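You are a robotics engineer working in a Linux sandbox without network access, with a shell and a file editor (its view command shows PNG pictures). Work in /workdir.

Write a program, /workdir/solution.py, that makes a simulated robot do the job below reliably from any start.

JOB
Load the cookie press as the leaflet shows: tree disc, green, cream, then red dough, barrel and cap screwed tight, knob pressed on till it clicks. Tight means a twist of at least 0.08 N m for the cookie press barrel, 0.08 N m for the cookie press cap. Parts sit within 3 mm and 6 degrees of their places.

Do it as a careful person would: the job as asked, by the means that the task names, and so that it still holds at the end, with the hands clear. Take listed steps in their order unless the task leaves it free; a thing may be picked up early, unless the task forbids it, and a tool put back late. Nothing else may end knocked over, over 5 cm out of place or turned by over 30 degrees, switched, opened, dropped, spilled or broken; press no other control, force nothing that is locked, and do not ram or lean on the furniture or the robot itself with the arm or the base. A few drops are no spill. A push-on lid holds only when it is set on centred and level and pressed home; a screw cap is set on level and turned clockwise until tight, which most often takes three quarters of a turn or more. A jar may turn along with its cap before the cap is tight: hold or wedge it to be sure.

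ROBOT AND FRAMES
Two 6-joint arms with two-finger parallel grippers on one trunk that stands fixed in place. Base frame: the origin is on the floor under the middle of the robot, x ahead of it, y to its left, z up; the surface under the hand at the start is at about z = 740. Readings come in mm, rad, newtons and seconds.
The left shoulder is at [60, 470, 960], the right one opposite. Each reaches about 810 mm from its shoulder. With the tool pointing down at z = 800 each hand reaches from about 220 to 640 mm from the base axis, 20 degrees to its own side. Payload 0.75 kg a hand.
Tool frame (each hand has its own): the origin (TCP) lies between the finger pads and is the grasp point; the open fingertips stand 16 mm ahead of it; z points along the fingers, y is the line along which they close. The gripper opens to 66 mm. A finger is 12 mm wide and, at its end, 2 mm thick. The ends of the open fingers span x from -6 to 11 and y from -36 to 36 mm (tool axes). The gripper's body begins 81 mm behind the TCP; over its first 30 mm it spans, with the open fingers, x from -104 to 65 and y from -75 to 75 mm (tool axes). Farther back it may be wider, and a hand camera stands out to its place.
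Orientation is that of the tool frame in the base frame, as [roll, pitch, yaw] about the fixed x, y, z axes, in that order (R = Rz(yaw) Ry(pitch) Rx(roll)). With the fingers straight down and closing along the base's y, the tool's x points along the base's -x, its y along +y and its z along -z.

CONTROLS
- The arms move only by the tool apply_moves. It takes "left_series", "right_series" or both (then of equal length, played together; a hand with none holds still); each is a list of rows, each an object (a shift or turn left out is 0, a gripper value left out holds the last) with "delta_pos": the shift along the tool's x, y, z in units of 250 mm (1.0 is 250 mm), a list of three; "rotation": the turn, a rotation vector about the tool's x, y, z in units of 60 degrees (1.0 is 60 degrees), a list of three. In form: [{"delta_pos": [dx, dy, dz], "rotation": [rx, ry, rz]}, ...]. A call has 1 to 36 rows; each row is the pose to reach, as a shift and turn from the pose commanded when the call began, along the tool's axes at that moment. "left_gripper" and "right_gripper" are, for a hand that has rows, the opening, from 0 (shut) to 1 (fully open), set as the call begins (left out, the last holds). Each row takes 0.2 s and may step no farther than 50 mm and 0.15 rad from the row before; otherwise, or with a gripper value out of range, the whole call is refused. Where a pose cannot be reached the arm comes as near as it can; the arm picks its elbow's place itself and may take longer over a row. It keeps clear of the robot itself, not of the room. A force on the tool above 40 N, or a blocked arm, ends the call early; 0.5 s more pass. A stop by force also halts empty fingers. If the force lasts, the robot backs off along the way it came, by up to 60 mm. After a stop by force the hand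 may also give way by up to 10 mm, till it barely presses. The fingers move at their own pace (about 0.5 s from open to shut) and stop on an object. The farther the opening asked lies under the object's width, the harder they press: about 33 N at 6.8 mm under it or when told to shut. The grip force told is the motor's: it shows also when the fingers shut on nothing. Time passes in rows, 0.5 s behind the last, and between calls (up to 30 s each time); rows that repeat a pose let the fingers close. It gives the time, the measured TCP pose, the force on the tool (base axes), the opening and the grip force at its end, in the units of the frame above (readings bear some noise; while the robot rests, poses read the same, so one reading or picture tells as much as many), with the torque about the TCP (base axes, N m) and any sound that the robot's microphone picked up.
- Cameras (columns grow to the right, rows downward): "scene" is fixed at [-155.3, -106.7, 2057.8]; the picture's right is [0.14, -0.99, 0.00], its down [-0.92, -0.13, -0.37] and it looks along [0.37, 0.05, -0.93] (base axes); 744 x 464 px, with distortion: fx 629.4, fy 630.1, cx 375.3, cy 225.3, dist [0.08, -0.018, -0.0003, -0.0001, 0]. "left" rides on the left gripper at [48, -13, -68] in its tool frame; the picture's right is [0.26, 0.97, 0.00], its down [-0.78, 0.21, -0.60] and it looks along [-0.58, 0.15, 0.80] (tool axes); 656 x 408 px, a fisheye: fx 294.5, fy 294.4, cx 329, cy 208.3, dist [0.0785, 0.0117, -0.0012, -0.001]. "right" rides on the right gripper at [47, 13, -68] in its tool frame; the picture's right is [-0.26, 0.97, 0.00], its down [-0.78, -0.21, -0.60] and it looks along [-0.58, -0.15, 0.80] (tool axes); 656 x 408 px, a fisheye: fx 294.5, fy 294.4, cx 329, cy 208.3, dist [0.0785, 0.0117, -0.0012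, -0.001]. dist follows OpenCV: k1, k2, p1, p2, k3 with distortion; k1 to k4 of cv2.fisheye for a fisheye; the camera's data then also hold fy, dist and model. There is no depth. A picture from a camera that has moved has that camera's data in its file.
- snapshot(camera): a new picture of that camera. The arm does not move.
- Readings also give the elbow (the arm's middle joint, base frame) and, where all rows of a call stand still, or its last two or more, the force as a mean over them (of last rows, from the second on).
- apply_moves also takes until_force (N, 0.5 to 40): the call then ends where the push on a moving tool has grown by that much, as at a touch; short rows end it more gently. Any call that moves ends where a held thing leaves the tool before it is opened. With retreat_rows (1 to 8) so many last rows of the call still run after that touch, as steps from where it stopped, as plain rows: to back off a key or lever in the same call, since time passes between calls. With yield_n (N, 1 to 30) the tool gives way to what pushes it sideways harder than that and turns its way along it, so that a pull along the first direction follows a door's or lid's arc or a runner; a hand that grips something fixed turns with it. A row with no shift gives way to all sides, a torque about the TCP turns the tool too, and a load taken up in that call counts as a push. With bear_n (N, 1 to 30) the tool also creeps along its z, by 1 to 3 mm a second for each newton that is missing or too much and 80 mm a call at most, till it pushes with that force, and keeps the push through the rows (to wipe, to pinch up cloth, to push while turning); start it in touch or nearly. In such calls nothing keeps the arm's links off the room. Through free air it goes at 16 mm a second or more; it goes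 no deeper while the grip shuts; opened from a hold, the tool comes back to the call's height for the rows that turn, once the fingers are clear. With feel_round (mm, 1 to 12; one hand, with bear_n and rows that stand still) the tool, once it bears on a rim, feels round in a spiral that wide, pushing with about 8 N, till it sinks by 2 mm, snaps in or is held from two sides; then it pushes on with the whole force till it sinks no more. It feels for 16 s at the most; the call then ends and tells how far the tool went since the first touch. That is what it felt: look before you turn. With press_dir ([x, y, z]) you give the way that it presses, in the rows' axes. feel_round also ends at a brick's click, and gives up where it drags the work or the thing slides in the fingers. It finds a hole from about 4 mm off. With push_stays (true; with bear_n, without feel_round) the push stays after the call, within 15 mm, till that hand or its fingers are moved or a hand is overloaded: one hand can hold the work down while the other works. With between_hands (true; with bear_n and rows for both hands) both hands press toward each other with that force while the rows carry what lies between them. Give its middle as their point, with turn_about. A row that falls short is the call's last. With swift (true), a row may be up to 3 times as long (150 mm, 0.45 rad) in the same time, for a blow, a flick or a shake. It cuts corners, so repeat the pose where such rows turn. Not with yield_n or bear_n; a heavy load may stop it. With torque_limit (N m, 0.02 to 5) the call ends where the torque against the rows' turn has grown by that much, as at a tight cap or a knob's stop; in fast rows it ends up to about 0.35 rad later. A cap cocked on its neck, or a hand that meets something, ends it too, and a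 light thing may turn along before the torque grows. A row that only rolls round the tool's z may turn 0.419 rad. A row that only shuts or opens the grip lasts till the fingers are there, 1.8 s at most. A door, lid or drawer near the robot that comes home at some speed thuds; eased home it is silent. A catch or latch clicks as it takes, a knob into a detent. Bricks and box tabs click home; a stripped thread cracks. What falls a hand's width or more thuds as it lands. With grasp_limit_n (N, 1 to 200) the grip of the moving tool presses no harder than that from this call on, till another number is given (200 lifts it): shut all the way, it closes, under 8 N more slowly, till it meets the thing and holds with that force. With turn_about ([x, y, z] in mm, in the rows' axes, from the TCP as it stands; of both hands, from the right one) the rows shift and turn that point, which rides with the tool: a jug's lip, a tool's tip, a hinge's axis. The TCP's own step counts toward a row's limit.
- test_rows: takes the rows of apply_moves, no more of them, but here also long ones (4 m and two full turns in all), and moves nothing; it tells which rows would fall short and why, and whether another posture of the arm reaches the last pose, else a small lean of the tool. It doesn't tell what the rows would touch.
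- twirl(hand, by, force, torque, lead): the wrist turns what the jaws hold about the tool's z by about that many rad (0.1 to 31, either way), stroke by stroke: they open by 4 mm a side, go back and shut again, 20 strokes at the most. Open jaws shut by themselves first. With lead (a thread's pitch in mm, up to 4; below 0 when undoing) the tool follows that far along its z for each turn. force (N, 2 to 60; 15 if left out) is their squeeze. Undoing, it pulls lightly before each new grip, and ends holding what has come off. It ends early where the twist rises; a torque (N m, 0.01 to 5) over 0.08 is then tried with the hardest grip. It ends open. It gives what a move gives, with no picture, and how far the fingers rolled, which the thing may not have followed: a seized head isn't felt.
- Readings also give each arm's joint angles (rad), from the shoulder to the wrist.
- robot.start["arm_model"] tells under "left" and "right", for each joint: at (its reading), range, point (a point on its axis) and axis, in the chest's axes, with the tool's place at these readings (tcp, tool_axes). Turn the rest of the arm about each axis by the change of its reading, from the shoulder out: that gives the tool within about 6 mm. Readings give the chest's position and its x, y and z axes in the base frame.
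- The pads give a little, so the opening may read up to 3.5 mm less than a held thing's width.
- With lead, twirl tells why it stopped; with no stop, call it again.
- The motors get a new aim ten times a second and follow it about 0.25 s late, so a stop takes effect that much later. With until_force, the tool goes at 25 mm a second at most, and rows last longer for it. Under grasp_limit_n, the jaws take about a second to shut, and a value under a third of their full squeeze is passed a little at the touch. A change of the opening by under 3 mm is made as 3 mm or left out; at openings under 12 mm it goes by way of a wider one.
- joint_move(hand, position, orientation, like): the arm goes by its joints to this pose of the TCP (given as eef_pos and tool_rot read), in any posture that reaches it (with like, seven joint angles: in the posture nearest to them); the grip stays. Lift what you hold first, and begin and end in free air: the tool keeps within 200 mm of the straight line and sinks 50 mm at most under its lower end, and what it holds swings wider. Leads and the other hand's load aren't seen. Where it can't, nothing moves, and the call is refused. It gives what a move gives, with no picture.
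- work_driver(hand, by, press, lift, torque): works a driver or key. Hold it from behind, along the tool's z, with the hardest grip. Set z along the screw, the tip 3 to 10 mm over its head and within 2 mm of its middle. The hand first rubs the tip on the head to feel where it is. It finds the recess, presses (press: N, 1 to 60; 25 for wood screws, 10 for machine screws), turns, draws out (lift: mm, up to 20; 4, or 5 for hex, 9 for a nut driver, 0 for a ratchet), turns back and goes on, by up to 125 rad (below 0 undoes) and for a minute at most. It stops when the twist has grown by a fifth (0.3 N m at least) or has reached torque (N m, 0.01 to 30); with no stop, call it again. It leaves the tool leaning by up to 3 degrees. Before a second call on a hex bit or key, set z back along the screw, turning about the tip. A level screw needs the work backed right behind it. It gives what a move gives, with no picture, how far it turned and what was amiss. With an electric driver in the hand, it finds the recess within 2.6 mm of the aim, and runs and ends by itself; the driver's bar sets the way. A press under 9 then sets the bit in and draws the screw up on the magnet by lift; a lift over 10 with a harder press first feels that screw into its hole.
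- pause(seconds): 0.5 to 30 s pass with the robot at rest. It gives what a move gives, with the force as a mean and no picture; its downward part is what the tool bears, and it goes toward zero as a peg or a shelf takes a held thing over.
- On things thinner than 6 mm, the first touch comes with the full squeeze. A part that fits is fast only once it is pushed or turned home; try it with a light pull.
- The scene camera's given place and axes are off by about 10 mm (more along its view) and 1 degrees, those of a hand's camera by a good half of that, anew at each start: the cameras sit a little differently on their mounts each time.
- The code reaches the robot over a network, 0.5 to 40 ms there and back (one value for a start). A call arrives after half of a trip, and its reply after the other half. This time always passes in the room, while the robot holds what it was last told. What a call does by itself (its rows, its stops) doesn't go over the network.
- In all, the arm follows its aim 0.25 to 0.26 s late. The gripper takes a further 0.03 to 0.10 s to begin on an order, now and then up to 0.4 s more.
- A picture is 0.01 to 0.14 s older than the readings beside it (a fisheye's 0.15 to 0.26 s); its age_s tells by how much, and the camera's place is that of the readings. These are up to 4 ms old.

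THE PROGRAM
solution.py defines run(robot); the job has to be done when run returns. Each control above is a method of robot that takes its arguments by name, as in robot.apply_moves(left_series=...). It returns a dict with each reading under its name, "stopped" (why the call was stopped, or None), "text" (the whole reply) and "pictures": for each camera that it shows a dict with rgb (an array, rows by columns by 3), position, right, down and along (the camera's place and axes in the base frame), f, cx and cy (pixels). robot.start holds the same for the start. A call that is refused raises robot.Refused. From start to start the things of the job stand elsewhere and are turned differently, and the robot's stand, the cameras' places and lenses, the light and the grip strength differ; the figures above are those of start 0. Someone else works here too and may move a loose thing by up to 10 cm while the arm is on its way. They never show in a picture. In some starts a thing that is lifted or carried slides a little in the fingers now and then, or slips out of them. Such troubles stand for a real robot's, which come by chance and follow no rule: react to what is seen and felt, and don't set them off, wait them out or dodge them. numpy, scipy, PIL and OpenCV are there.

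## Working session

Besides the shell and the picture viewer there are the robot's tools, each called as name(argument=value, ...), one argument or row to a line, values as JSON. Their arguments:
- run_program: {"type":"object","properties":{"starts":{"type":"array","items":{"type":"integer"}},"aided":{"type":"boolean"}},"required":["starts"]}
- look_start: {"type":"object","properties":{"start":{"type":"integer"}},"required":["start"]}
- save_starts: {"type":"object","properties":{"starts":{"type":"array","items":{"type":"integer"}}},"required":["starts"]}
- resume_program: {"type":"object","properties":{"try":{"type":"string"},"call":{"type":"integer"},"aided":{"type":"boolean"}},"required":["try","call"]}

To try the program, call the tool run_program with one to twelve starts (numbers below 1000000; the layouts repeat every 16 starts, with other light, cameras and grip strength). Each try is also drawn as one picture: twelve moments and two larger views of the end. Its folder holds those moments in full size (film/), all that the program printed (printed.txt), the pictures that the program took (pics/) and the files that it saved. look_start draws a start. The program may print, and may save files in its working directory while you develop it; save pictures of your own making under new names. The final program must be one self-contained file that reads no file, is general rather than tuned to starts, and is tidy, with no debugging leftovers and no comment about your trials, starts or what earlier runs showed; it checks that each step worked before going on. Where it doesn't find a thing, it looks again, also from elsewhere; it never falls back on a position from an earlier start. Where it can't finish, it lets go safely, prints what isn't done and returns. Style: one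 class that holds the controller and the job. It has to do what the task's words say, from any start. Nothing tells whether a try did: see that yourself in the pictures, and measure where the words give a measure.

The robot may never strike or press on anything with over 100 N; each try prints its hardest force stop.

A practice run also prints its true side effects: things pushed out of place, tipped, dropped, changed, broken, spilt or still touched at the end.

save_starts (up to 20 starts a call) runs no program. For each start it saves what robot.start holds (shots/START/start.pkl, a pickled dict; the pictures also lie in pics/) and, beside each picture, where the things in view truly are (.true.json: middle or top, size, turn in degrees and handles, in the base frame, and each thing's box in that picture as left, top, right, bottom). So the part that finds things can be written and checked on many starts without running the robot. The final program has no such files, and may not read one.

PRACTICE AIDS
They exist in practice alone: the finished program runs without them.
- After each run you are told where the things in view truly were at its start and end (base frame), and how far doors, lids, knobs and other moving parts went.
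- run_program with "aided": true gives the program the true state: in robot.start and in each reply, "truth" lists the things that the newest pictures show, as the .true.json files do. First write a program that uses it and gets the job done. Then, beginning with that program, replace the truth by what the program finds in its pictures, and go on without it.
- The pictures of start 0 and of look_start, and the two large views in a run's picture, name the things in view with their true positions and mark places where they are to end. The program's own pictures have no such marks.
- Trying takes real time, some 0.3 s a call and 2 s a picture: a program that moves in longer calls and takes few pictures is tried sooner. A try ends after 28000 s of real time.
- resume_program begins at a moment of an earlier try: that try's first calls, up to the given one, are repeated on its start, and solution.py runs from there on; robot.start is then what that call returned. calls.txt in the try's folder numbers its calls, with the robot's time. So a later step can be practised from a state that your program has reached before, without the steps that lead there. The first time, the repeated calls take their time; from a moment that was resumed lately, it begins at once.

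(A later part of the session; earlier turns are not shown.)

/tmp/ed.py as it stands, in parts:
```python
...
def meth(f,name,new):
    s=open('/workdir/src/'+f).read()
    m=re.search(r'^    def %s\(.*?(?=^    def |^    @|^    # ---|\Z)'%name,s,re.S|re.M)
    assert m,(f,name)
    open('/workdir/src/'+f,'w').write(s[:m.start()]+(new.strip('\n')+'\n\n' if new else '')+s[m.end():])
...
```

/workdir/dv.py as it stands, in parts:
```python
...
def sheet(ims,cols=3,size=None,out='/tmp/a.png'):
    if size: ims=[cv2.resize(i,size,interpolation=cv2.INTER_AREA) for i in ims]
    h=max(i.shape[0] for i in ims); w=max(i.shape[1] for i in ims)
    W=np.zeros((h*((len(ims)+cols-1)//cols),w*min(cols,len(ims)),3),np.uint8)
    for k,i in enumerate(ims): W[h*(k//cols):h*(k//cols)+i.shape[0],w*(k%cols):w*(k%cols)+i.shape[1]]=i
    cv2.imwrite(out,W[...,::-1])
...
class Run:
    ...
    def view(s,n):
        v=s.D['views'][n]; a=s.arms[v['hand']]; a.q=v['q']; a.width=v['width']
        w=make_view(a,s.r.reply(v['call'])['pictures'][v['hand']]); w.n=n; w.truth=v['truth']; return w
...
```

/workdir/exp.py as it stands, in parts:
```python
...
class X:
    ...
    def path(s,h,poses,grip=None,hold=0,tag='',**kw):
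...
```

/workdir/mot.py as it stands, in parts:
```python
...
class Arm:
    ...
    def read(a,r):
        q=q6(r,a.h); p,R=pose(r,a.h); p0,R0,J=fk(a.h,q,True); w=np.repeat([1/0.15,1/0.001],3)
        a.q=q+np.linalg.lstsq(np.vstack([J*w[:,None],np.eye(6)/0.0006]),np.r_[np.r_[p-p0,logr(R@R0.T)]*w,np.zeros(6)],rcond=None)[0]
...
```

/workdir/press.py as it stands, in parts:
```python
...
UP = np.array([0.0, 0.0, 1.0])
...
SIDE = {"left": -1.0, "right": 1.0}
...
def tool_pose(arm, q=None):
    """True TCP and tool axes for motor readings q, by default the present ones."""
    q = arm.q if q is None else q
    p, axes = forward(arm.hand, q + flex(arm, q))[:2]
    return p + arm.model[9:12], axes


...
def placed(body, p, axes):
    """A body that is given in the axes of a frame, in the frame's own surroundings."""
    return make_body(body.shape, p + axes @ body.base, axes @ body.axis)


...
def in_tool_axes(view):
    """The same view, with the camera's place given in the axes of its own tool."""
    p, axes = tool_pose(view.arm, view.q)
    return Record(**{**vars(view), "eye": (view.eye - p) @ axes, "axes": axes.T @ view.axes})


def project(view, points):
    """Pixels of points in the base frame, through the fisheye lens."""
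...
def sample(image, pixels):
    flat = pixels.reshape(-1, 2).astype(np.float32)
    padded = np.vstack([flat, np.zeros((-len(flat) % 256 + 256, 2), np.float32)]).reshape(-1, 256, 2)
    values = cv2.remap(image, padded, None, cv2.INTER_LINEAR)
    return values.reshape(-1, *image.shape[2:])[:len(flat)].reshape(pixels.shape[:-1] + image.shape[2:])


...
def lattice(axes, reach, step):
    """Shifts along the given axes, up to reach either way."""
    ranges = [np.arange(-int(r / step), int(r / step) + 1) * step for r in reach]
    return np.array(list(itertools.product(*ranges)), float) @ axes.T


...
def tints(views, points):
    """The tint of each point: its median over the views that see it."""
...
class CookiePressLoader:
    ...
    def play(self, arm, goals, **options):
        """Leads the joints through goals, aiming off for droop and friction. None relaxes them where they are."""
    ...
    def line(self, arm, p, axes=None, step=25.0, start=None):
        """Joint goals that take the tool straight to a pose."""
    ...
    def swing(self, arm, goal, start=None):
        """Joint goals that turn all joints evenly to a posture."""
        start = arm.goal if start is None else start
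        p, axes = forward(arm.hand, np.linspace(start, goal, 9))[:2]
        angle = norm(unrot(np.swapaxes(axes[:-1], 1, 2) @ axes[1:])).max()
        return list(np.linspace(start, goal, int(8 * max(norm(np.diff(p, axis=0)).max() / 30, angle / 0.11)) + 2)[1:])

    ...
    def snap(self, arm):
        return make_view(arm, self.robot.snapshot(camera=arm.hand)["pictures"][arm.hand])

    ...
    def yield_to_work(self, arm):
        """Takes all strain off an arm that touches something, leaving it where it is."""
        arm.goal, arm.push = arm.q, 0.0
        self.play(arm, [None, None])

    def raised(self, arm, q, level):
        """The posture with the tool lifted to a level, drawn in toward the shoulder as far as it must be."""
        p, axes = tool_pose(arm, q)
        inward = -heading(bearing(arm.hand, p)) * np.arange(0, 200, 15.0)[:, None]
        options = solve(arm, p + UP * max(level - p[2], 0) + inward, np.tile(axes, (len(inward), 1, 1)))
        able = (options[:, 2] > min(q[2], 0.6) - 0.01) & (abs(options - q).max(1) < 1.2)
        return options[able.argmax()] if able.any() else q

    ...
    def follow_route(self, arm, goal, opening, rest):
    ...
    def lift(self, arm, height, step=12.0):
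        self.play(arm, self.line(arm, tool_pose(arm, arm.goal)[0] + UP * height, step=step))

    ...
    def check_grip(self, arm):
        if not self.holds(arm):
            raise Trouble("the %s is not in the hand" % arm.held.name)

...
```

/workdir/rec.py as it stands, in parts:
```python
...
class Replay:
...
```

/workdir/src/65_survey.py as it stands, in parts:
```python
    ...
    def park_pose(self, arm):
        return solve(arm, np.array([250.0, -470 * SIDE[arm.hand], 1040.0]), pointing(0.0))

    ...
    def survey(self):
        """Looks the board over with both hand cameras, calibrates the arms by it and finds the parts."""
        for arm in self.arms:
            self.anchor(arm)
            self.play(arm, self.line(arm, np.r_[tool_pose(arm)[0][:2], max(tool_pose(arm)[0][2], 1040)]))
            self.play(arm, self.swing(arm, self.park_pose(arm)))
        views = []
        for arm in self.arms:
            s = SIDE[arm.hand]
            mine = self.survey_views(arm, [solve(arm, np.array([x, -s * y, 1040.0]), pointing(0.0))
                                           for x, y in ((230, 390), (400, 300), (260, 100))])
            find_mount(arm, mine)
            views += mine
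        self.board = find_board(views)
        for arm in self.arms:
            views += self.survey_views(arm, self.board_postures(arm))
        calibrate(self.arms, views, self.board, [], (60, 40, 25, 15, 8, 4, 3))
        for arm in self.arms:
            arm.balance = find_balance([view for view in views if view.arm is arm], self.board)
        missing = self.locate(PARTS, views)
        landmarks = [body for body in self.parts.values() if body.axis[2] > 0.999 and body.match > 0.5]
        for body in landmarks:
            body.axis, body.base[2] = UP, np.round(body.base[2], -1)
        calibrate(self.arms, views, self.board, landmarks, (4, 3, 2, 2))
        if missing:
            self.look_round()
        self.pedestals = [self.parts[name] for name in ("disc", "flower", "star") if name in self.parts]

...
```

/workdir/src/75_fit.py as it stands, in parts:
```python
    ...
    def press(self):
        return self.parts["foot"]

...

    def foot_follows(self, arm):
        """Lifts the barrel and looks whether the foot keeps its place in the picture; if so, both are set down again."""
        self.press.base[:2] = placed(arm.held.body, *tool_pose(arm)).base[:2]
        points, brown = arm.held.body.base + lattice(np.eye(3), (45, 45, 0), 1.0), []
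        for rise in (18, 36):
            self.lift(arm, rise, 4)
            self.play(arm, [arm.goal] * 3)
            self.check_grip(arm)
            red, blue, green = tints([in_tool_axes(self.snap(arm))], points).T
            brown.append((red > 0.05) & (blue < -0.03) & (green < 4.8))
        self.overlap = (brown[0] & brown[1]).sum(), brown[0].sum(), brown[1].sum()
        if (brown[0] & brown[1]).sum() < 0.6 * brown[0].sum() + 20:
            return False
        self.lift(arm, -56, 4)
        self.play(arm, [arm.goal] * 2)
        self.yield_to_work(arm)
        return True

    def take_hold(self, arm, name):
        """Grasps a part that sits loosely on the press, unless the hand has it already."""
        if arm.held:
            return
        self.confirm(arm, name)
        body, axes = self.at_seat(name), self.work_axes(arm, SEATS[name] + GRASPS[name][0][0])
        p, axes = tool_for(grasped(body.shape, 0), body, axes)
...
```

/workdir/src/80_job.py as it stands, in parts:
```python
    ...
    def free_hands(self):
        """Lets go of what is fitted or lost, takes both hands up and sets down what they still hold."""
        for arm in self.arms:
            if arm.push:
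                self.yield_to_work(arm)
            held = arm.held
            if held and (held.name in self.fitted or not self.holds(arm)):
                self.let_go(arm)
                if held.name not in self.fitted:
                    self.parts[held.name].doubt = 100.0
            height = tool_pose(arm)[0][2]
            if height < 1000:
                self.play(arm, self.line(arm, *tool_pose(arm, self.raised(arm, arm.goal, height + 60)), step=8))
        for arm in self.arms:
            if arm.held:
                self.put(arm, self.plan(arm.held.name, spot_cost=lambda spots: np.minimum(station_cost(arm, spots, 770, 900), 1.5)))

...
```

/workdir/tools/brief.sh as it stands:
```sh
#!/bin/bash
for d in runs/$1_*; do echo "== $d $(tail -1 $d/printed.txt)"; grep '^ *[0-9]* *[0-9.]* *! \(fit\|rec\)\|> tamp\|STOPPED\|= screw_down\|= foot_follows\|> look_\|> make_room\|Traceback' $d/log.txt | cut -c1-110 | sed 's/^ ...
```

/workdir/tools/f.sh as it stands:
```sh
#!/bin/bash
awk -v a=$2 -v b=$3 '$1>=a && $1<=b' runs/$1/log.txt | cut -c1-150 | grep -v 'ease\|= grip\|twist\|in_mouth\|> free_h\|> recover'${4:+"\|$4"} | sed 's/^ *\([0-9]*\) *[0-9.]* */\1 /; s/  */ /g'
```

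run_program(
  starts=[97,98,99,100,101,102,103,104,105,106,107,108],
  aided=true,
)

```text
start 97: the program ran to its end; ended at 925 s after 519 calls; force stops 0; side effects: none; picture: runs/049_start97/film.png
truly, at the start (base frame, mm): cookie press foot middle [541.0, -127.0, 764.0], turned -162.0 degrees; tree disc middle [385.0, 145.0, 761.0], turned -50.0 degrees; chilled green dough middle [489.0, -477.0, 764.0], turned 46.0 degrees; chilled cream dough middle [448.0, -218.0, 764.0], turned 7.0 degrees; chilled red dough middle [362.0, -213.0, 764.0], turned -130.0 degrees; cookie press plunger middle [511.0, -226.0, 800.0], turned 125.0 degrees; cookie press barrel middle [579.0, 38.0, 772.0], turned -143.0 degrees; cookie press cap middle [552.0, -341.0, 763.0], turned 77.0 degrees; cookie press knob middle [577.0, 189.0, 764.0], turned 23.0 degrees; flower disc middle [385.0, 60.0, 761.0], turned -50.0 degrees; star disc middle [385.0, 230.0, 761.0], turned -50.0 degrees; blue work board middle [455.0, -100.0, 750.0], turned -90.0 degrees
truly, at the end (base frame, mm): cookie press foot middle [336.0, -97.0, 764.0], turned 96.0 degrees; chilled green dough middle [335.0, -98.0, 778.0], turned -26.0 degrees; chilled cream dough middle [336.0, -97.0, 806.0], turned -98.0 degrees; chilled red dough middle [337.0, -98.0, 834.0], turned -124.0 degrees; cookie press plunger middle [336.0, -98.0, 898.0], turned 63.0 degrees; cookie press barrel middle [336.0, -97.0, 827.0], turned -123.0 degrees; cookie press cap middle [336.0, -97.0, 890.0], turned -142.0 degrees; cookie press knob middle [336.0, -98.0, 950.0], turned -76.0 degrees; star disc middle [385.0, 230.0, 761.0], turned -50.0 degrees
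The cookie press is loaded.
925.4 real 1009

start 98: the program ran to its end; ended at 968 s after 538 calls; force stops 0; side effects: none; picture: runs/049_start98/film.png
truly, at the start (base frame, mm): cookie press foot middle [488.0, 27.0, 764.0], turned -141.0 degrees; tree disc middle [330.0, 312.0, 761.0], turned -50.0 degrees; chilled green dough middle [430.0, -345.0, 760.0], turned -175.0 degrees; chilled cream dough middle [433.0, -201.0, 764.0], turned -13.0 degrees; chilled red dough middle [239.0, -252.0, 764.0], turned -160.0 degrees; cookie press plunger middle [513.0, 231.0, 800.0], turned -108.0 degrees; cookie press barrel middle [534.0, 161.0, 772.0], turned -122.0 degrees; cookie press cap middle [540.0, -262.0, 763.0], turned -151.0 degrees; cookie press knob middle [402.0, 398.0, 764.0], turned 15.0 degrees; blue work board middle [400.0, 67.0, 750.0], turned -90.0 degrees; flower disc middle [330.0, 227.0, 761.0], turned -50.0 degrees; star disc middle [330.0, 397.0, 761.0], turned -50.0 degrees
truly, at the end (base frame, mm): cookie press foot middle [280.0, -87.0, 764.0], turned -173.0 degrees; chilled green dough middle [280.0, -87.0, 778.0], turned -174.0 degrees; chilled cream dough middle [280.0, -88.0, 806.0], turned -89.0 degrees; chilled red dough middle [281.0, -87.0, 834.0], turned 118.0 degrees; cookie press plunger middle [280.0, -88.0, 898.0], turned -103.0 degrees; cookie press barrel middle [280.0, -87.0, 827.0], turned -164.0 degrees; cookie press cap middle [280.0, -87.0, 890.0], turned -117.0 degrees; cookie press knob middle [280.0, -88.0, 950.0], turned -112.0 degrees; star disc middle [330.0, 397.0, 761.0], turned -50.0 degrees; flower disc middle [330.0, 227.0, 761.0], turned -50.0 degrees
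The cookie press is loaded.
968.4 real 1052

start 99: the program ran to its end; ended at 1282 s after 663 calls; force stops 0; side effects: none; picture: runs/049_start99/film.png
truly, at the start (base frame, mm): cookie press foot middle [359.0, 119.0, 764.0], turned 10.0 degrees; tree disc middle [385.0, 345.0, 761.0], turned -50.0 degrees; chilled green dough middle [550.0, -268.0, 764.0], turned -81.0 degrees; chilled cream dough middle [439.0, -207.0, 764.0], turned 99.0 degrees; chilled red dough middle [419.0, -46.0, 764.0], turned -64.0 degrees; cookie press plunger middle [573.0, 20.0, 800.0], turned -17.0 degrees; cookie press barrel middle [599.0, 142.0, 772.0], turned -145.0 degrees; cookie press cap middle [575.0, -50.0, 763.0], turned -91.0 degrees; cookie press knob middle [556.0, 465.0, 764.0], turned 106.0 degrees; flower disc middle [385.0, 260.0, 761.0], turned -50.0 degrees; blue work board middle [455.0, 100.0, 750.0], turned -90.0 degrees; star disc middle [385.0, 430.0, 761.0], turned -50.0 degrees
truly, at the end (base frame, mm): cookie press foot middle [330.0, -192.0, 764.0], turned 28.0 degrees; chilled green dough middle [329.0, -191.0, 778.0], turned 52.0 degrees; chilled cream dough middle [331.0, -192.0, 806.0], turned -1.0 degrees; chilled red dough middle [331.0, -191.0, 834.0], turned 1.0 degrees; cookie press plunger middle [331.0, -193.0, 898.0], turned -153.0 degrees; cookie press barrel middle [330.0, -192.0, 827.0], turned 103.0 degrees; cookie press cap middle [330.0, -192.0, 890.0], turned -141.0 degrees; cookie press knob middle [330.0, -193.0, 950.0], turned -124.0 degrees; star disc middle [385.0, 430.0, 761.0], turned -50.0 degrees; flower disc middle [385.0, 260.0, 761.0], turned -50.0 degrees
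The cookie press is loaded.
1282.4 real 1355

start 100: the program ran to its end; ended at 1216 s after 635 calls; force stops 0; side effects: none; picture: runs/049_start100/film.png
truly, at the start (base frame, mm): cookie press foot middle [427.0, -113.0, 764.0], turned -41.0 degrees; tree disc middle [384.0, 161.0, 761.0], turned -51.0 degrees; chilled green dough middle [305.0, -104.0, 764.0], turned -150.0 degrees; chilled cream dough middle [442.0, -358.0, 764.0], turned 119.0 degrees; chilled red dough middle [460.0, -294.0, 764.0], turned 37.0 degrees; cookie press plunger middle [532.0, -282.0, 800.0], turned -106.0 degrees; cookie press barrel middle [507.0, 120.0, 772.0], turned -95.0 degrees; cookie press cap middle [575.0, -126.0, 763.0], turned -81.0 degrees; cookie press knob middle [544.0, 256.0, 764.0], turned -41.0 degrees; flower disc middle [383.0, 76.0, 761.0], turned -51.0 degrees; star disc middle [386.0, 246.0, 761.0], turned -51.0 degrees; blue work board middle [451.0, -85.0, 750.0], turned -91.0 degrees
truly, at the end (base frame, mm): cookie press foot middle [333.0, -59.0, 764.0], turned 61.0 degrees; chilled green dough middle [334.0, -57.0, 778.0], turned 2.0 degrees; chilled cream dough middle [333.0, -59.0, 806.0], turned -14.0 degrees; chilled red dough middle [334.0, -59.0, 834.0], turned -156.0 degrees; cookie press plunger middle [333.0, -59.0, 898.0], turned -82.0 degrees; cookie press barrel middle [333.0, -59.0, 827.0], turned -23.0 degrees; cookie press cap middle [333.0, -59.0, 890.0], turned -49.0 degrees; cookie press knob middle [333.0, -59.0, 950.0], turned -14.0 degrees; star disc middle [385.0, 246.0, 761.0], turned -51.0 degrees
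The cookie press is loaded.
1215.7 real 1218

start 101: the program ran to its end; ended at 947 s after 528 calls; force stops 0; side effects: none; picture: runs/049_start101/film.png
truly, at the start (base frame, mm): cookie press foot middle [575.0, 32.0, 764.0], turned -140.0 degrees; tree disc middle [432.0, 208.0, 761.0], turned -52.0 degrees; chilled green dough middle [379.0, -116.0, 764.0], turned 22.0 degrees; chilled cream dough middle [447.0, -387.0, 764.0], turned 101.0 degrees; chilled red dough middle [509.0, -166.0, 764.0], turned -62.0 degrees; cookie press plunger middle [613.0, -213.0, 800.0], turned -110.0 degrees; cookie press barrel middle [576.0, 136.0, 772.0], turned -136.0 degrees; cookie press cap middle [570.0, -290.0, 763.0], turned 92.0 degrees; cookie press knob middle [565.0, 299.0, 764.0], turned -178.0 degrees; flower disc middle [430.0, 123.0, 761.0], turned -52.0 degrees; star disc middle [434.0, 293.0, 761.0], turned -52.0 degrees; blue work board middle [496.0, -39.0, 750.0], turned -92.0 degrees
truly, at the end (base frame, mm): cookie press foot middle [368.0, -220.0, 764.0], turned -61.0 degrees; tree disc middle [368.0, -219.0, 762.0], turned -43.0 degrees; chilled green dough middle [368.0, -221.0, 778.0], turned -58.0 degrees; chilled cream dough middle [367.0, -220.0, 806.0], turned 15.0 degrees; chilled red dough middle [369.0, -219.0, 834.0], turned -49.0 degrees; cookie press plunger middle [368.0, -220.0, 898.0], turned -138.0 degrees; cookie press barrel middle [368.0, -220.0, 827.0], turned 0.0 degrees; cookie press cap middle [368.0, -220.0, 890.0], turned -155.0 degrees; cookie press knob middle [368.0, -220.0, 950.0], turned 134.0 degrees; star disc middle [434.0, 293.0, 761.0], turned -52.0 degrees
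The cookie press is loaded.
947.0 real 958

start 102: the program ran to its end; ended at 1288 s after 689 calls; force stops 0; side effects: none; picture: runs/049_start102/film.png
truly, at the start (base frame, mm): cookie press foot middle [556.0, -15.0, 764.0], turned -56.0 degrees; tree disc middle [481.0, 259.0, 761.0], turned -50.0 degrees; chilled green dough middle [396.0, -372.0, 764.0], turned 73.0 degrees; chilled cream dough middle [577.0, -272.0, 764.0], turned -4.0 degrees; chilled red dough middle [452.0, -105.0, 764.0], turned 127.0 degrees; cookie press plunger middle [611.0, -184.0, 800.0], turned 151.0 degrees; cookie press barrel middle [668.0, 265.0, 772.0], turned -1.0 degrees; cookie press cap middle [608.0, -339.0, 763.0], turned -86.0 degrees; cookie press knob middle [625.0, 351.0, 764.0], turned 96.0 degrees; flower disc middle [480.0, 174.0, 761.0], turned -50.0 degrees; star disc middle [481.0, 344.0, 761.0], turned -50.0 degrees; blue work board middle [549.0, 14.0, 750.0], turned -90.0 degrees
truly, at the end (base frame, mm): cookie press foot middle [428.0, -171.0, 764.0], turned 49.0 degrees; chilled green dough middle [428.0, -171.0, 778.0], turned -4.0 degrees; chilled cream dough middle [429.0, -171.0, 806.0], turned 112.0 degrees; chilled red dough middle [429.0, -171.0, 834.0], turned -137.0 degrees; cookie press plunger middle [428.0, -172.0, 898.0], turned -137.0 degrees; cookie press barrel middle [428.0, -171.0, 827.0], turned -49.0 degrees; cookie press cap middle [428.0, -171.0, 890.0], turned -42.0 degrees; cookie press knob middle [428.0, -172.0, 950.0], turned -148.0 degrees; star disc middle [481.0, 344.0, 761.0], turned -50.0 degrees
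The cookie press is loaded.
1287.7 real 1307

start 103: the program ran to its end; ended at 1029 s after 572 calls; force stops 0; side effects: none; picture: runs/049_start103/film.png
truly, at the start (base frame, mm): cookie press foot middle [343.0, -5.0, 764.0], turned -112.0 degrees; tree disc middle [335.0, 224.0, 761.0], turned -50.0 degrees; chilled green dough middle [386.0, -258.0, 764.0], turned 16.0 degrees; chilled cream dough middle [252.0, -285.0, 764.0], turned 116.0 degrees; chilled red dough middle [326.0, -360.0, 764.0], turned 61.0 degrees; cookie press plunger middle [473.0, -334.0, 800.0], turned 105.0 degrees; cookie press barrel middle [547.0, 265.0, 772.0], turned 58.0 degrees; cookie press cap middle [488.0, -262.0, 763.0], turned -153.0 degrees; cookie press knob middle [497.0, 357.0, 764.0], turned -38.0 degrees; flower disc middle [335.0, 139.0, 761.0], turned -50.0 degrees; star disc middle [335.0, 309.0, 761.0], turned -50.0 degrees; blue work board middle [405.0, -20.0, 750.0], turned -90.0 degrees
truly, at the end (base frame, mm): cookie press foot middle [313.0, -89.0, 764.0], turned 48.0 degrees; chilled green dough middle [312.0, -87.0, 778.0], turned -18.0 degrees; chilled cream dough middle [312.0, -88.0, 806.0], turned 52.0 degrees; chilled red dough middle [314.0, -88.0, 834.0], turned 4.0 degrees; cookie press plunger middle [312.0, -89.0, 898.0], turned 56.0 degrees; cookie press barrel middle [313.0, -89.0, 827.0], turned -150.0 degrees; cookie press cap middle [313.0, -89.0, 890.0], turned 155.0 degrees; cookie press knob middle [312.0, -89.0, 950.0], turned 177.0 degrees; star disc middle [334.0, 309.0, 761.0], turned -50.0 degrees; flower disc middle [335.0, 139.0, 761.0], turned -50.0 degrees
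The cookie press is loaded.
1029.2 real 1091

start 104: the program ran to its end; ended at 1158 s after 636 calls; force stops 0; side effects: none; picture: runs/049_start104/film.png
truly, at the start (base frame, mm): cookie press foot middle [332.0, -131.0, 764.0], turned -153.0 degrees; tree disc middle [338.0, 148.0, 761.0], turned -50.0 degrees; chilled green dough middle [262.0, -471.0, 764.0], turned -85.0 degrees; chilled cream dough middle [453.0, -469.0, 764.0], turned 166.0 degrees; chilled red dough middle [421.0, -190.0, 764.0], turned 83.0 degrees; cookie press plunger middle [558.0, -182.0, 800.0], turned -22.0 degrees; cookie press barrel middle [568.0, 166.0, 772.0], turned 64.0 degrees; cookie press cap middle [515.0, -274.0, 763.0], turned 47.0 degrees; cookie press knob middle [513.0, 248.0, 764.0], turned -16.0 degrees; flower disc middle [338.0, 63.0, 761.0], turned -50.0 degrees; star disc middle [337.0, 233.0, 761.0], turned -50.0 degrees; blue work board middle [409.0, -97.0, 750.0], turned -90.0 degrees; cookie press leaflet middle [707.0, -135.0, 873.0], turned -86.0 degrees
truly, at the end (base frame, mm): cookie press foot middle [285.0, -107.0, 764.0], turned -20.0 degrees; chilled green dough middle [286.0, -105.0, 778.0], turned -136.0 degrees; chilled cream dough middle [285.0, -105.0, 806.0], turned 95.0 degrees; chilled red dough middle [287.0, -106.0, 834.0], turned 16.0 degrees; cookie press plunger middle [285.0, -107.0, 898.0], turned 96.0 degrees; cookie press barrel middle [285.0, -107.0, 827.0], turned -137.0 degrees; cookie press cap middle [285.0, -107.0, 890.0], turned -19.0 degrees; cookie press knob middle [285.0, -107.0, 950.0], turned 23.0 degrees; star disc middle [337.0, 232.0, 761.0], turned -50.0 degrees
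The cookie press is loaded.
1158.3 real 1205

start 105: the program ran to its end; ended at 1102 s after 599 calls; force stops 0; side effects: none; picture: runs/049_start105/film.png
truly, at the start (base frame, mm): cookie press foot middle [447.0, -76.0, 764.0], turned 46.0 degrees; tree disc middle [371.0, 168.0, 761.0], turned -50.0 degrees; chilled green dough middle [311.0, -67.0, 764.0], turned -112.0 degrees; chilled cream dough middle [423.0, -228.0, 764.0], turned 149.0 degrees; chilled red dough middle [485.0, -357.0, 764.0], turned 78.0 degrees; cookie press plunger middle [511.0, -263.0, 800.0], turned -151.0 degrees; cookie press barrel middle [585.0, -54.0, 772.0], turned -172.0 degrees; cookie press cap middle [560.0, -348.0, 763.0], turned -175.0 degrees; cookie press knob middle [550.0, 233.0, 764.0], turned -158.0 degrees; flower disc middle [372.0, 83.0, 761.0], turned -50.0 degrees; blue work board middle [443.0, -77.0, 750.0], turned -90.0 degrees; star disc middle [371.0, 253.0, 761.0], turned -50.0 degrees
truly, at the end (base frame, mm): cookie press foot middle [406.0, -103.0, 764.0], turned 104.0 degrees; chilled green dough middle [407.0, -103.0, 778.0], turned 19.0 degrees; chilled cream dough middle [406.0, -102.0, 806.0], turned -176.0 degrees; chilled red dough middle [408.0, -103.0, 834.0], turned 3.0 degrees; cookie press plunger middle [406.0, -103.0, 898.0], turned 138.0 degrees; cookie press barrel middle [406.0, -103.0, 827.0], turned 157.0 degrees; cookie press cap middle [406.0, -103.0, 890.0], turned -36.0 degrees; cookie press knob middle [406.0, -103.0, 950.0], turned 62.0 degrees; star disc middle [371.0, 253.0, 761.0], turned -50.0 degrees
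The cookie press is loaded.
1102.3 real 1197

start 106: the program ran to its end; ended at 7 s after 5 calls; force stops 0; side effects: none; picture: runs/049_start106/film.png
truly, at the start (base frame, mm): cookie press foot middle [589.0, 210.0, 764.0], turned -155.0 degrees; tree disc middle [421.0, 383.0, 761.0], turned -48.0 degrees; chilled green dough middle [398.0, -252.0, 764.0], turned 13.0 degrees; chilled cream dough middle [339.0, -22.0, 764.0], turned -166.0 degrees; chilled red dough middle [455.0, -87.0, 764.0], turned 76.0 degrees; cookie press plunger middle [631.0, 67.0, 800.0], turned -158.0 degrees; cookie press barrel middle [639.0, 445.0, 772.0], turned 148.0 degrees; cookie press cap middle [559.0, -181.0, 763.0], turned -123.0 degrees; cookie press knob middle [573.0, 430.0, 764.0], turned 177.0 degrees; flower disc middle [423.0, 298.0, 761.0], turned -48.0 degrees; blue work board middle [498.0, 140.0, 750.0], turned -88.0 degrees; star disc middle [418.0, 468.0, 761.0], turned -48.0 degrees
truly, at the end (base frame, mm): cookie press foot middle [589.0, 210.0, 764.0], turned -155.0 degrees; tree disc middle [421.0, 383.0, 761.0], turned -48.0 degrees; chilled green dough middle [398.0, -252.0, 764.0], turned 13.0 degrees; chilled cream dough middle [339.0, -22.0, 764.0], turned -166.0 degrees; chilled red dough middle [455.0, -87.0, 764.0], turned 76.0 degrees; cookie press plunger middle [631.0, 67.0, 800.0], turned -158.0 degrees; cookie press barrel middle [639.0, 445.0, 772.0], turned 148.0 degrees; cookie press cap middle [559.0, -181.0, 763.0], turned -123.0 degrees; cookie press knob middle [573.0, 430.0, 764.0], turned 177.0 degrees; star disc middle [418.0, 468.0, 761.0], turned -48.0 degrees; flower disc middle [423.0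, 298.0, 761.0], turned -48.0 degrees; blue work board middle [498.0, 140.0, 750.0], turned -88.0 degrees
Stopped, as a pose is out of reach. Not fitted: disc, barrel, green, cream, red, plunger, cap, knob.
Trouble in standing down: 'NoneType' object is not subscriptable.
Trouble in standing down: 'NoneType' object is not subscriptable.
7.3 real 4

start 107: the program ran to its end; ended at 974 s after 521 calls; force stops 0; side effects: none; picture: runs/049_start107/film.png
truly, at the start (base frame, mm): cookie press foot middle [333.0, 47.0, 764.0], turned 103.0 degrees; tree disc middle [285.0, 245.0, 761.0], turned -50.0 degrees; chilled green dough middle [344.0, -299.0, 764.0], turned -24.0 degrees; chilled cream dough middle [236.0, -2.0, 764.0], turned 25.0 degrees; chilled red dough middle [340.0, -90.0, 764.0], turned -118.0 degrees; cookie press plunger middle [419.0, -351.0, 800.0], turned 86.0 degrees; cookie press barrel middle [499.0, 69.0, 772.0], turned 160.0 degrees; cookie press cap middle [494.0, -77.0, 763.0], turned 118.0 degrees; cookie press knob middle [470.0, 356.0, 764.0], turned -177.0 degrees; flower disc middle [285.0, 160.0, 761.0], turned -50.0 degrees; star disc middle [285.0, 330.0, 761.0], turned -50.0 degrees; blue work board middle [355.0, 0.0, 750.0], turned -90.0 degrees; cookie press leaflet middle [662.0, 54.0, 873.0], turned -87.0 degrees
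truly, at the end (base frame, mm): cookie press foot middle [413.0, -171.0, 764.0], turned -94.0 degrees; chilled green dough middle [415.0, -171.0, 778.0], turned -61.0 degrees; chilled cream dough middle [414.0, -173.0, 806.0], turned -104.0 degrees; chilled red dough middle [414.0, -172.0, 834.0], turned 83.0 degrees; cookie press plunger middle [413.0, -172.0, 898.0], turned -44.0 degrees; cookie press barrel middle [413.0, -171.0, 827.0], turned 95.0 degrees; cookie press cap middle [413.0, -171.0, 890.0], turned -58.0 degrees; cookie press knob middle [413.0, -172.0, 950.0], turned 114.0 degrees; star disc middle [285.0, 330.0, 761.0], turned -50.0 degrees; flower disc middle [285.0, 160.0, 761.0], turned -50.0 degrees
The cookie press is loaded.
973.9 real 1037

start 108: the program ran to its end; ended at 1071 s after 579 calls; force stops 0; side effects: none; picture: runs/049_start108/film.png
truly, at the start (base frame, mm): cookie press foot middle [340.0, -17.0, 764.0], turned 153.0 degrees; tree disc middle [285.0, 195.0, 761.0], turned -50.0 degrees; chilled green dough middle [377.0, -244.0, 764.0], turned -1.0 degrees; chilled cream dough middle [222.0, -334.0, 764.0], turned 57.0 degrees; chilled red dough middle [341.0, -409.0, 764.0], turned -5.0 degrees; cookie press plunger middle [480.0, -122.0, 800.0], turned 98.0 degrees; cookie press barrel middle [485.0, -20.0, 772.0], turned 67.0 degrees; cookie press cap middle [504.0, -388.0, 763.0], turned 93.0 degrees; cookie press knob middle [383.0, 274.0, 764.0], turned -50.0 degrees; flower disc middle [285.0, 110.0, 761.0], turned -50.0 degrees; blue work board middle [355.0, -50.0, 750.0], turned -90.0 degrees; star disc middle [285.0, 280.0, 761.0], turned -50.0 degrees; cookie press leaflet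 middle [662.0, -56.0, 873.0], turned -86.0 degrees
truly, at the end (base frame, mm): cookie press foot middle [297.0, -96.0, 764.0], turned -69.0 degrees; tree disc middle [296.0, -97.0, 762.0], turned 117.0 degrees; chilled green dough middle [297.0, -97.0, 778.0], turned -68.0 degrees; chilled cream dough middle [296.0, -96.0, 806.0], turned 0.0 degrees; chilled red dough middle [298.0, -97.0, 834.0], turned -54.0 degrees; cookie press plunger middle [297.0, -97.0, 898.0], turned 47.0 degrees; cookie press barrel middle [297.0, -96.0, 827.0], turned 71.0 degrees; cookie press cap middle [297.0, -96.0, 890.0], turned 42.0 degrees; cookie press knob middle [297.0, -97.0, 950.0], turned 12.0 degrees; star disc middle [285.0, 280.0, 761.0], turned -50.0 degrees
The cookie press is loaded.
1070.6 real 1154
```

```bash
cd /workdir; tools/brief.sh 049; cat runs/049_start106/log.txt; ./py - <<'E'
from dv import *
np.set_printoptions(precision=2)
for d in sorted(glob.glob('runs/04[5689]_start*')):
    r=Replay(d); s=r.start
    print(d[-8:],*[(np.array(s[h+'_eef_pos']),np.array(s[h+'_joint angles'])) for h in SIDE]) if d.endswith(('106','90')) else None
    Z.append([s[h+'_eef_pos'] for h in SIDE]) if 'Z' in dir() else (Z:=[])
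Z=np.array(Z); print(Z.min(0),Z.max(0))
E
```

```text
== runs/049_start100 1215.7 real 1218
193 = screw_down  -> True|202 = foot_follows  -> True (np.int64(840), np.int64(846), np.int64(1180))|267 ! fit_dough cream ('the cream has slid in the fingers')|268 (right hand): the held thing left the tool|270 ! recover the cream has slid in the fingers cream ('the cream has slipped from the hand')|279 > look_for cream|299 ! fit_dough cream Blocked('there is no way to take the cream')|306 > look_round|349 > make_room cream|548 = screw_down  -> True|

== runs/049_start101 947.0 real 958
192 = screw_down  -> True|201 = foot_follows  -> True (np.int64(857), np.int64(862), np.int64(1278))|448 = screw_down  -> True|

== runs/049_start102 1287.7 real 1307
189 = screw_down  -> True|195 = foot_follows  -> False (np.int64(462), np.int64(793), np.int64(565))|311 = screw_down  -> True|320 = foot_follows  -> True (np.int64(1164), np.int64(1179), np.int64(1363))|477 (right hand): the held thing left the tool|479 ! fit_plunger plunger ('the plunger has slipped from the hand')|482 > look_for plunger|610 = screw_down  -> True|

== runs/049_start103 1029.2 real 1091
147 = screw_down  -> True|153 = foot_follows  -> False (np.int64(310), np.int64(639), np.int64(436))|261 = screw_down  -> True|270 = foot_follows  -> True (np.int64(874), np.int64(1079), np.int64(1278))|301 ! fit_dough green Lost('the green is not where it was')|302 > look_for green|496 = screw_down  -> True|

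== runs/049_start104 1158.3 real 1205
162 = screw_down  -> True|168 = foot_follows  -> False (np.int64(362), np.int64(626), np.int64(511))|204 ! fit_barrel barrel Lost('the barrel is not where it was')|205 > look_for barrel|240 ! fit_barrel barrel Lost('the barrel is not where it was')|241 > look_for barrel|315 = screw_down  -> True|324 = foot_follows  -> True (np.int64(735), np.int64(745), np.int64(1151))|467 ! fit_cap cap ('the cap is not in the hand')|470 > look_for cap|554 = screw_down  -> True|

== runs/049_start105 1102.3 real 1197
162 = screw_down  -> True|168 = foot_follows  -> False (np.int64(342), np.int64(640), np.int64(536))|280 = screw_down  -> True|289 = foot_follows  -> True (np.int64(994), np.int64(1005), np.int64(1399))|518 = screw_down  -> True|

== runs/049_start106 7.3 real 4

== runs/049_start107 973.9 real 1037
184 = screw_down  -> True|193 = foot_follows  -> True (np.int64(750), np.int64(800), np.int64(1070))|436 = screw_down  -> True|

== runs/049_start108 1070.6 real 1154
143 = screw_down  -> True|149 = foot_follows  -> False (np.int64(289), np.int64(570), np.int64(373))|268 = screw_down  -> True|277 = foot_follows  -> True (np.int64(766), np.int64(899), np.int64(1128))|501 = screw_down  -> True|

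== runs/049_start97 925.4 real 1009
204 = screw_down  -> True|213 = foot_follows  -> True (np.int64(1049), np.int64(1056), np.int64(1337))|273 ! fit_dough cream Lost('the cream is not where it was')|274 > look_for cream|440 = screw_down  -> True|

== runs/049_start98 968.4 real 1052
118 (left hand): the held thing left the tool|120 ! fit_barrel barrel ('the barrel has slipped from the hand')|123 > look_for barrel|218 = screw_down  -> True|227 = foot_follows  -> True (np.int64(1116), np.int64(1119), np.int64(1313))|460 = screw_down  -> True|

== runs/049_start99 1282.4 real 1355
173 = screw_down  -> True|182 = foot_follows  -> True (np.int64(1156), np.int64(1225), np.int64(1433))|405 ! fit_plunger plunger ("the plunger doesn't go in")|414 > look_round|577 = screw_down  -> True|

   0    0.0  > survey 
   4    4.9  ! survey  Trouble('a pose is out of reach')
   4    4.9  > stand_down 
   4    4.9    > free_hands 
   5    7.3    > free_hands 
   5    7.3  DONE
_start90 (array([ 384.4,  346.9, 1059.4]), array([ 0.36, -0.03,  0.  ,  1.61, -0.  ,  1.58,  0.36])) (array([350.7, -35.1, 999.2]), array([0.98, 0.65, 0.  , 0.8 , 0.  , 1.71, 0.98]))
start106 (array([ 337.2,  247.2, 1023.9]), array([ 0.68,  0.  ,  0.  ,  1.69, -0.  ,  1.46,  0.68])) (array([352. , -17.1, 987.1]), array([1.  , 0.74, 0.  , 0.69, 0.  , 1.74, 0.99]))
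[[ 261.5   51.6  965.9]
 [ 265.5 -708.3  966.5]] [[ 412.2  375.6 1095.2]
 [ 392.   -17.1 1097.6]]
```

```bash
cd /workdir; cat > /tmp/t31.py <<'E'
from dv import *
import re
ims=[]
for d in sorted(glob.glob('runs/049_start*')):
    try: R=Run(d)
    except Exception: continue
    L=open(d+'/log.txt').read()
    for a,b in zip(re.finditer(r'^ *(\d+) .*> foot_follows',L,re.M),re.finditer(r'^ *(\d+) .*= foot_follows +-> (\w+)',L,re.M)):
        N=[n for n,v in enumerate(R.D['views']) if int(a.group(1))<=v['call']<int(b.group(1))]
        pts=lattice(np.eye(3),(50,50,0),1.)+[1,0,121]; col=[]; M=[]
        for n in N:
            v=R.view(n); t=in_tool_axes(v); T=tints([t],pts); M.append(((T[:,0]>0.05)&(T[:,1]<-0.03)&(T[:,2]<4.8)).reshape(101,101))
            col.append(sample(v.image,project(t,pts)).reshape(101,101,3).clip(0,255).astype(np.uint8))
        col.append(np.stack([M[0],M[1],M[1]],-1)*np.uint8(255)); ims.append(np.vstack(col))
        print(d[-8:],b.group(2),[round(tool_pose(R.view(n).arm,R.view(n).q)[0][2]) for n in N],[(np.percentile(np.nonzero(m)[0],[50,90])-50) for m in M])
sheet(ims,17)
E
./py /tmp/t31.py
```

```text
start100 True [892, 928] [array([15., 26.]), array([12., 25.])]
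start101 True [899, 934] [array([20., 29.]), array([17., 28.])]
start102 False [897, 932] [array([24., 33.]), array([29., 36.])]
start102 True [890, 925] [array([12., 23.]), array([11., 22.])]
start103 False [896, 931] [array([13., 21.]), array([17., 24.])]
start103 True [895, 935] [array([16., 30.]), array([17., 30.])]
start104 False [897, 933] [array([17., 25.]), array([20., 28.])]
start104 True [893, 930] [array([13., 22.]), array([ 9., 21.])]
start105 False [901, 937] [array([13. , 20.2]), array([16., 23.])]
start105 True [893, 928] [array([12., 23.]), array([10., 22.])]
start107 True [892, 930] [array([11., 22.]), array([ 9., 21.])]
start108 False [901, 934] [array([11., 18.]), array([15., 21.])]
start108 True [896, 936] [array([13. , 25.4]), array([13., 25.])]
_start97 True [895, 930] [array([11., 21.]), array([ 8., 20.])]
_start98 True [889, 924] [array([12., 24.]), array([11., 23.])]
_start99 True [892, 929] [array([11., 25.]), array([12., 24.])]
```

View /tmp/a.png

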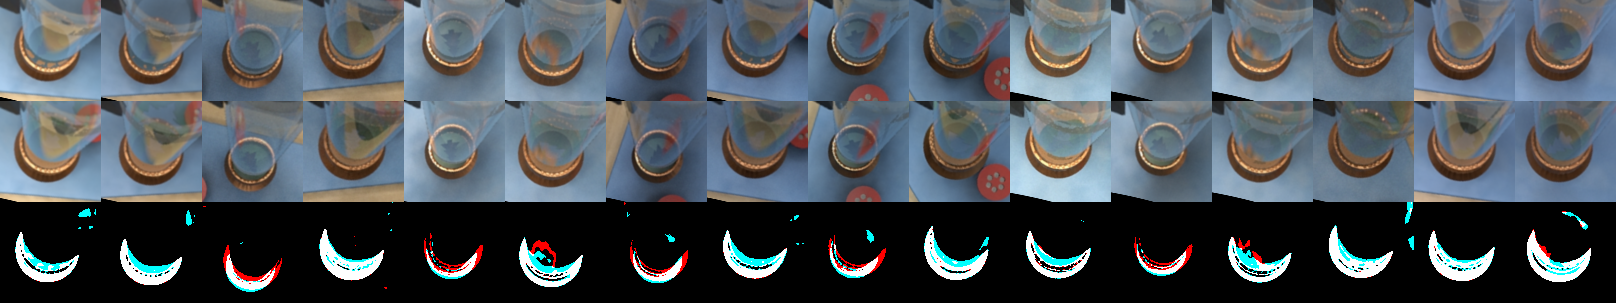

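```bash
cd /workdir; cat > /tmp/e4.py <<'E'
import sys; sys.path.insert(0,'/tmp'); from ed import *
meth('75_fit.py','foot_follows','''
    def foot_follows(self, arm):
        """Lifts the barrel, moves it aside and looks whether the foot keeps its place in the picture.

        If it does, both are set down again.
        """
        p, axes = tool_pose(arm, arm.goal)
        self.press.base[:2] = placed(arm.held.body, p, axes).base[:2]
        points, brown = arm.held.body.base + lattice(np.eye(3), (45, 45, 0), 1.0), []
        for aside in (0, 22):
            goals = self.line(arm, p + UP * 45 - axes[:, 0] * aside, step=4)
            self.play(arm, goals + goals[-1:] * 3)
            self.check_grip(arm)
            red, blue, green = tints([in_tool_axes(self.snap(arm))], points).T
            brown.append((red > 0.05) & (blue < -0.03) & (green < 4.8))
        self.overlap = "%d %d %d" % ((brown[0] & brown[1]).sum(), brown[0].sum(), brown[1].sum())
        if (brown[0] & brown[1]).sum() < 0.5 * brown[0].sum() + 20:
            return False
        self.play(arm, self.line(arm, p + UP * 25, step=6))
        self.lift(arm, -27, 4)
        self.play(arm, [arm.goal] * 2)
        self.yield_to_work(arm)
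        return True
''')
sub('65_survey.py','''            self.play(arm, self.line(arm, np.r_[tool_pose(arm)[0][:2], max(tool_pose(arm)[0][2], 1040)]))
''','''            self.play(arm, self.swing(arm, self.raised(arm, arm.goal, 1040)))
''')
sub('80_job.py','''                for arm in self.arms:
                    self.follow_route(arm, self.park_pose(arm), 66, 2)
''','''                for arm in self.arms if self.board is not None else ():
                    self.follow_route(arm, self.park_pose(arm), 66, 2)
''')
E
python3 /tmp/e4.py; python3 build.py; tools/f.sh 049_start99 385 416;  tools/f.sh 049_start104 168 243
```

```text
1843 lines
385 = sink right 883.08 0.00 -> 7.97 
386 = sink right 901.08 0.00 -> -6.30 
392 = sink right 883.08 0.00 -> 7.81 
393 = sink right 901.08 0.00 -> -6.47 
404 = sink right 883.08 0.00 -> 7.46 
405 = sink right 901.08 0.00 -> -5.16 
405 ! enter right [ 331.4 -170.1 889.1] . Trouble("the plunger doesn't go in")
405 ! fit_plunger plunger Trouble("the plunger doesn't go in")
406 = plan plunger -> hop(right g0 lean0 -> [ 450.5 -230.5 750. ] t0.0) 
406 > put right hop(right g0 lean0 -> [ 450.5 -230.5 750. ] t0.0)
409 truth in hand [14.4 1.9 39.3] tilt 21 w 10.6
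409 = gauge right [v76] [29.8 0.4 85.3] lean18.5 mid [14. 0.4 37.8] m0.70
414 > look_round 
168 truth in hand [-4.5 2.4 54.9] tilt 179 w 44.3
168 = foot_follows -> False (np.int64(362), np.int64(626), np.int64(511))
168 = plan barrel -> hop(left g72 lean180 -> [474.5 111.3 875. ] t180.0) 
168 > put left hop(left g72 lean180 -> [474.5 111.3 875. ] t180.0)
171 truth in hand [-3.7 0.4 57.2] tilt 179 w 44.3
171 = gauge left [v45] [-1.8 -0.5 -8. ] lean178.8 mid [-3.1 0.7 54.5] m0.57
176 > inspect left 14.00
178 TRUTH barrel [468. 116. 834.] -> [469. 111. 813.] tilt 180 (v46)
182 = refit foot [v46,v47,v48] 14.00 -> [302.1 0.3 749.6] t0.2 m0.52 
182 = at_seat disc -> [302.7 1.2 761.4] t1.0 m0.67 rise 0.8
182 = seated disc -> True 
182 = plan barrel False -> hop(right g61 lean130 -> [ 444.7 -101.2 772.7] t90.0) 
182 > pick barrel hop(right g61 lean130 -> [ 444.7 -101.2 772.7] t90.0)
186 = refit barrel [v49] -> [474.9 107.7 878.4] t179.9 m0.47 
188 = refit barrel [v50] 4.00 -> [475. 106.9 879. ] t179.7 m0.50 
193 > put right hop(right g61 lean130 -> [ 444.7 -101.2 772.7] t90.0)
196 truth in hand [-15.1 -0.9 25.7] tilt 91 w 44.8
196 = gauge right [v51] [ 32.4 0.2 -15.8] lean129.5 mid [-15.8 0.1 23.9] m0.52
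201 = plan barrel False -> hop(left g27 lean-40 -> [474.5 141.3 750. ] t0.0) 
201 > pick barrel hop(left g27 lean-40 -> [474.5 141.3 750. ] t0.0)
204 TRUTH barrel [443. -35. 792.] -> [453. -35. 773.] tilt 90 (v52)
204 ! refit barrel [v52] Lost('the barrel is not where it was')
204 ! pick barrel hop(left g27 lean-40 -> [474.5 141.3 750. ] t0.0) Lost('the barrel is not where it was')
204 ! fit_barrel barrel Lost('the barrel is not where it was')
205 > look_for barrel
214 = locate [barrel] [v53,v54,v55,v56] -> [] 
214 > fit_barrel barrel
214 > inspect left
221 = refit foot [v57,v58,v59] 14.00 -> [302.3 0.1 749.4] t0.1 m0.53 
221 = plan barrel False -> hop(left g27 lean-40 -> [474.5 141.3 750. ] t0.0) 
221 > pick barrel hop(left g27 lean-40 -> [474.5 141.3 750. ] t0.0)
223 = refit barrel [v60] -> [456.1 -96.5 774.8] t89.4 m0.60 
225 = refit barrel [v61] 4.00 -> [456.7 -97.5 774. ] t89.4 m0.50 
230 > put left hop(left g27 lean-40 -> [474.5 141.3 750. ] t0.0)
233 truth in hand [-10.4 -0.5 31.5] tilt 0 w 44.8
233 = gauge left [v62] [-60.6 -0.1 69.1] lean-46.5 mid [-15.3 -0.1 26. ] m0.53
238 = plan barrel False -> hop(left g0 lean0 -> None) 
238 > pick barrel hop(left g0 lean0 -> None)
240 TRUTH barrel [469. 142. 829.] -> [470. 127. 812.] tilt 0 (v63)
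240 ! refit barrel [v63] Lost('the barrel is not where it was')
240 ! pick barrel hop(left g0 lean0 -> None) Lost('the barrel is not where it was')
240 ! fit_barrel barrel Lost('the barrel is not where it was')
241 > look_for barrel
```

```bash
cd /workdir; tools/f.sh 049_start100 250 352 | cut -c1-130; tools/f.sh 049_start104 455 472
```

```text
250 TRUTH green [ 344. -229. 933.] -> [ 329. -235. 778.] tilt 0 (v55)
254 = refit foot [v55,v56,v57] 14.00 -> [ 327.7 -233.6 751.1] t0.0 m0.60 
254 = seated green -> True 
254 > fit_dough cream
254 > move_press 
254 = plan cream True -> hop(right g0 lean0 -> None) 
254 > pick cream hop(right g0 lean0 -> None)
256 = refit cream [v58] -> [ 443.5 -358.5 750. ] t0.0 m0.78 
258 = refit cream [v59] 4.00 -> [ 443.6 -358.6 750.3] t0.0 m0.74 
263 > present right [ 327.6 -233.6 890.1]
265 truth in hand [ 0.9 -0.2 25.2] tilt 0 w 31.2
267 truth in hand [ 0.9 0.7 25.3] tilt 0 w 31.2
267 = gauge right [v60,v61] [-1. 0.2 41.7] lean0.0 mid [-1. 0.2 27.7] m0.36
267 ! present right [ 327.6 -233.6 890.1] Trouble('the cream has slid in the fingers')
267 ! fit_dough cream Trouble('the cream has slid in the fingers')
268 STOPPED stopped in row 4 (right hand): the held thing left the tool; the commanded pose is now the measured one
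270 ! free_hands Trouble('the cream has slipped from the hand')
270 ! recover the cream has slid in the fingers cream Trouble('the cream has slipped from the hand')
273 > inspect right 70.00
275 TRUTH cream [ 345. -229. 926.] -> [ 345. -229. 903.] tilt 0 (v62)
277 TRUTH cream [ 345. -229. 903.] -> [ 342. -228. 903.] tilt 1 (v63)
278 HEARD heard: thud
279 TRUTH cream [ 342. -228. 903.] -> [ 430. -235. 764.] tilt 180 (v64)
279 = refit foot [v62,v63,v64] 14.00 -> [ 327.5 -233.8 751. ] t0.3 m0.57 
279 = seated cream -> False 
279 > look_for cream
287 = locate [cream] [v65,v66,v67,v68] -> [] 
287 > inspect right 70.00
293 = refit foot [v69,v70,v71] 14.00 -> [ 327.5 -233.7 751.5] t0.1 m0.61 
293 = seated cream -> False 
293 > fit_dough cream
293 > move_press 
293 > inspect right
299 = refit foot [v72,v73,v74] 14.00 -> [ 327.6 -233.5 751.1] t0.3 m0.59 
299 ! plan cream True Blocked('there is no way to take the cream')
299 ! fit_dough cream Blocked('there is no way to take the cream')
300 > inspect right 70.00
306 = refit foot [v75,v76,v77] 14.00 -> [ 327.6 -233.7 751. ] t0.3 m0.58 
306 = seated cream -> False 
306 > look_round 
349 = locate [flower,star,red,foot] [v78,v79,v80,v81] -> [] 
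349 > make_room cream
349 = plan foot False -> hop(right g17 lean0 -> [329.6 -52.2 750. ] t0.0) 
349 > pick foot hop(right g17 lean0 -> [329.6 -52.2 750. ] t0.0)
351 = refit foot [v96] -> [ 328.1 -233.4 750.4] t0.1 m0.66 
455 TRUTH plunger [302. -87. 970.] -> [287. -97. 898.] tilt 0 (v108)
459 = refit foot [v108,v109,v110] 14.00 -> [292.1 -98. 751. ] t0.5 m0.63 
459 = at_seat plunger -> [291.7 -98.6 848.4] t0.2 m0.67 rise -0.5
459 = seated plunger -> True 
459 > fit_cap cap
459 > move_press 
459 = at_seat plunger -> [291.7 -98.6 848.4] t0.2 m0.67 rise -0.5
459 = plan cap False -> hop(right g0 lean0 -> None) 
459 > pick cap hop(right g0 lean0 -> None)
461 = refit cap [v111] -> [ 519.1 -277.6 750.5] t0.0 m0.66 
463 = refit cap [v112] 4.00 -> [ 519. -277. 750.3] t0.1 m0.50 
467 ! pick cap hop(right g0 lean0 -> None) Trouble('the cap is not in the hand')
467 ! fit_cap cap Trouble('the cap is not in the hand')
470 > look_for cap
472 TRUTH cap [ 515. -274. 763.] -> [ 516. -284. 763.] tilt 0 (v113)
```

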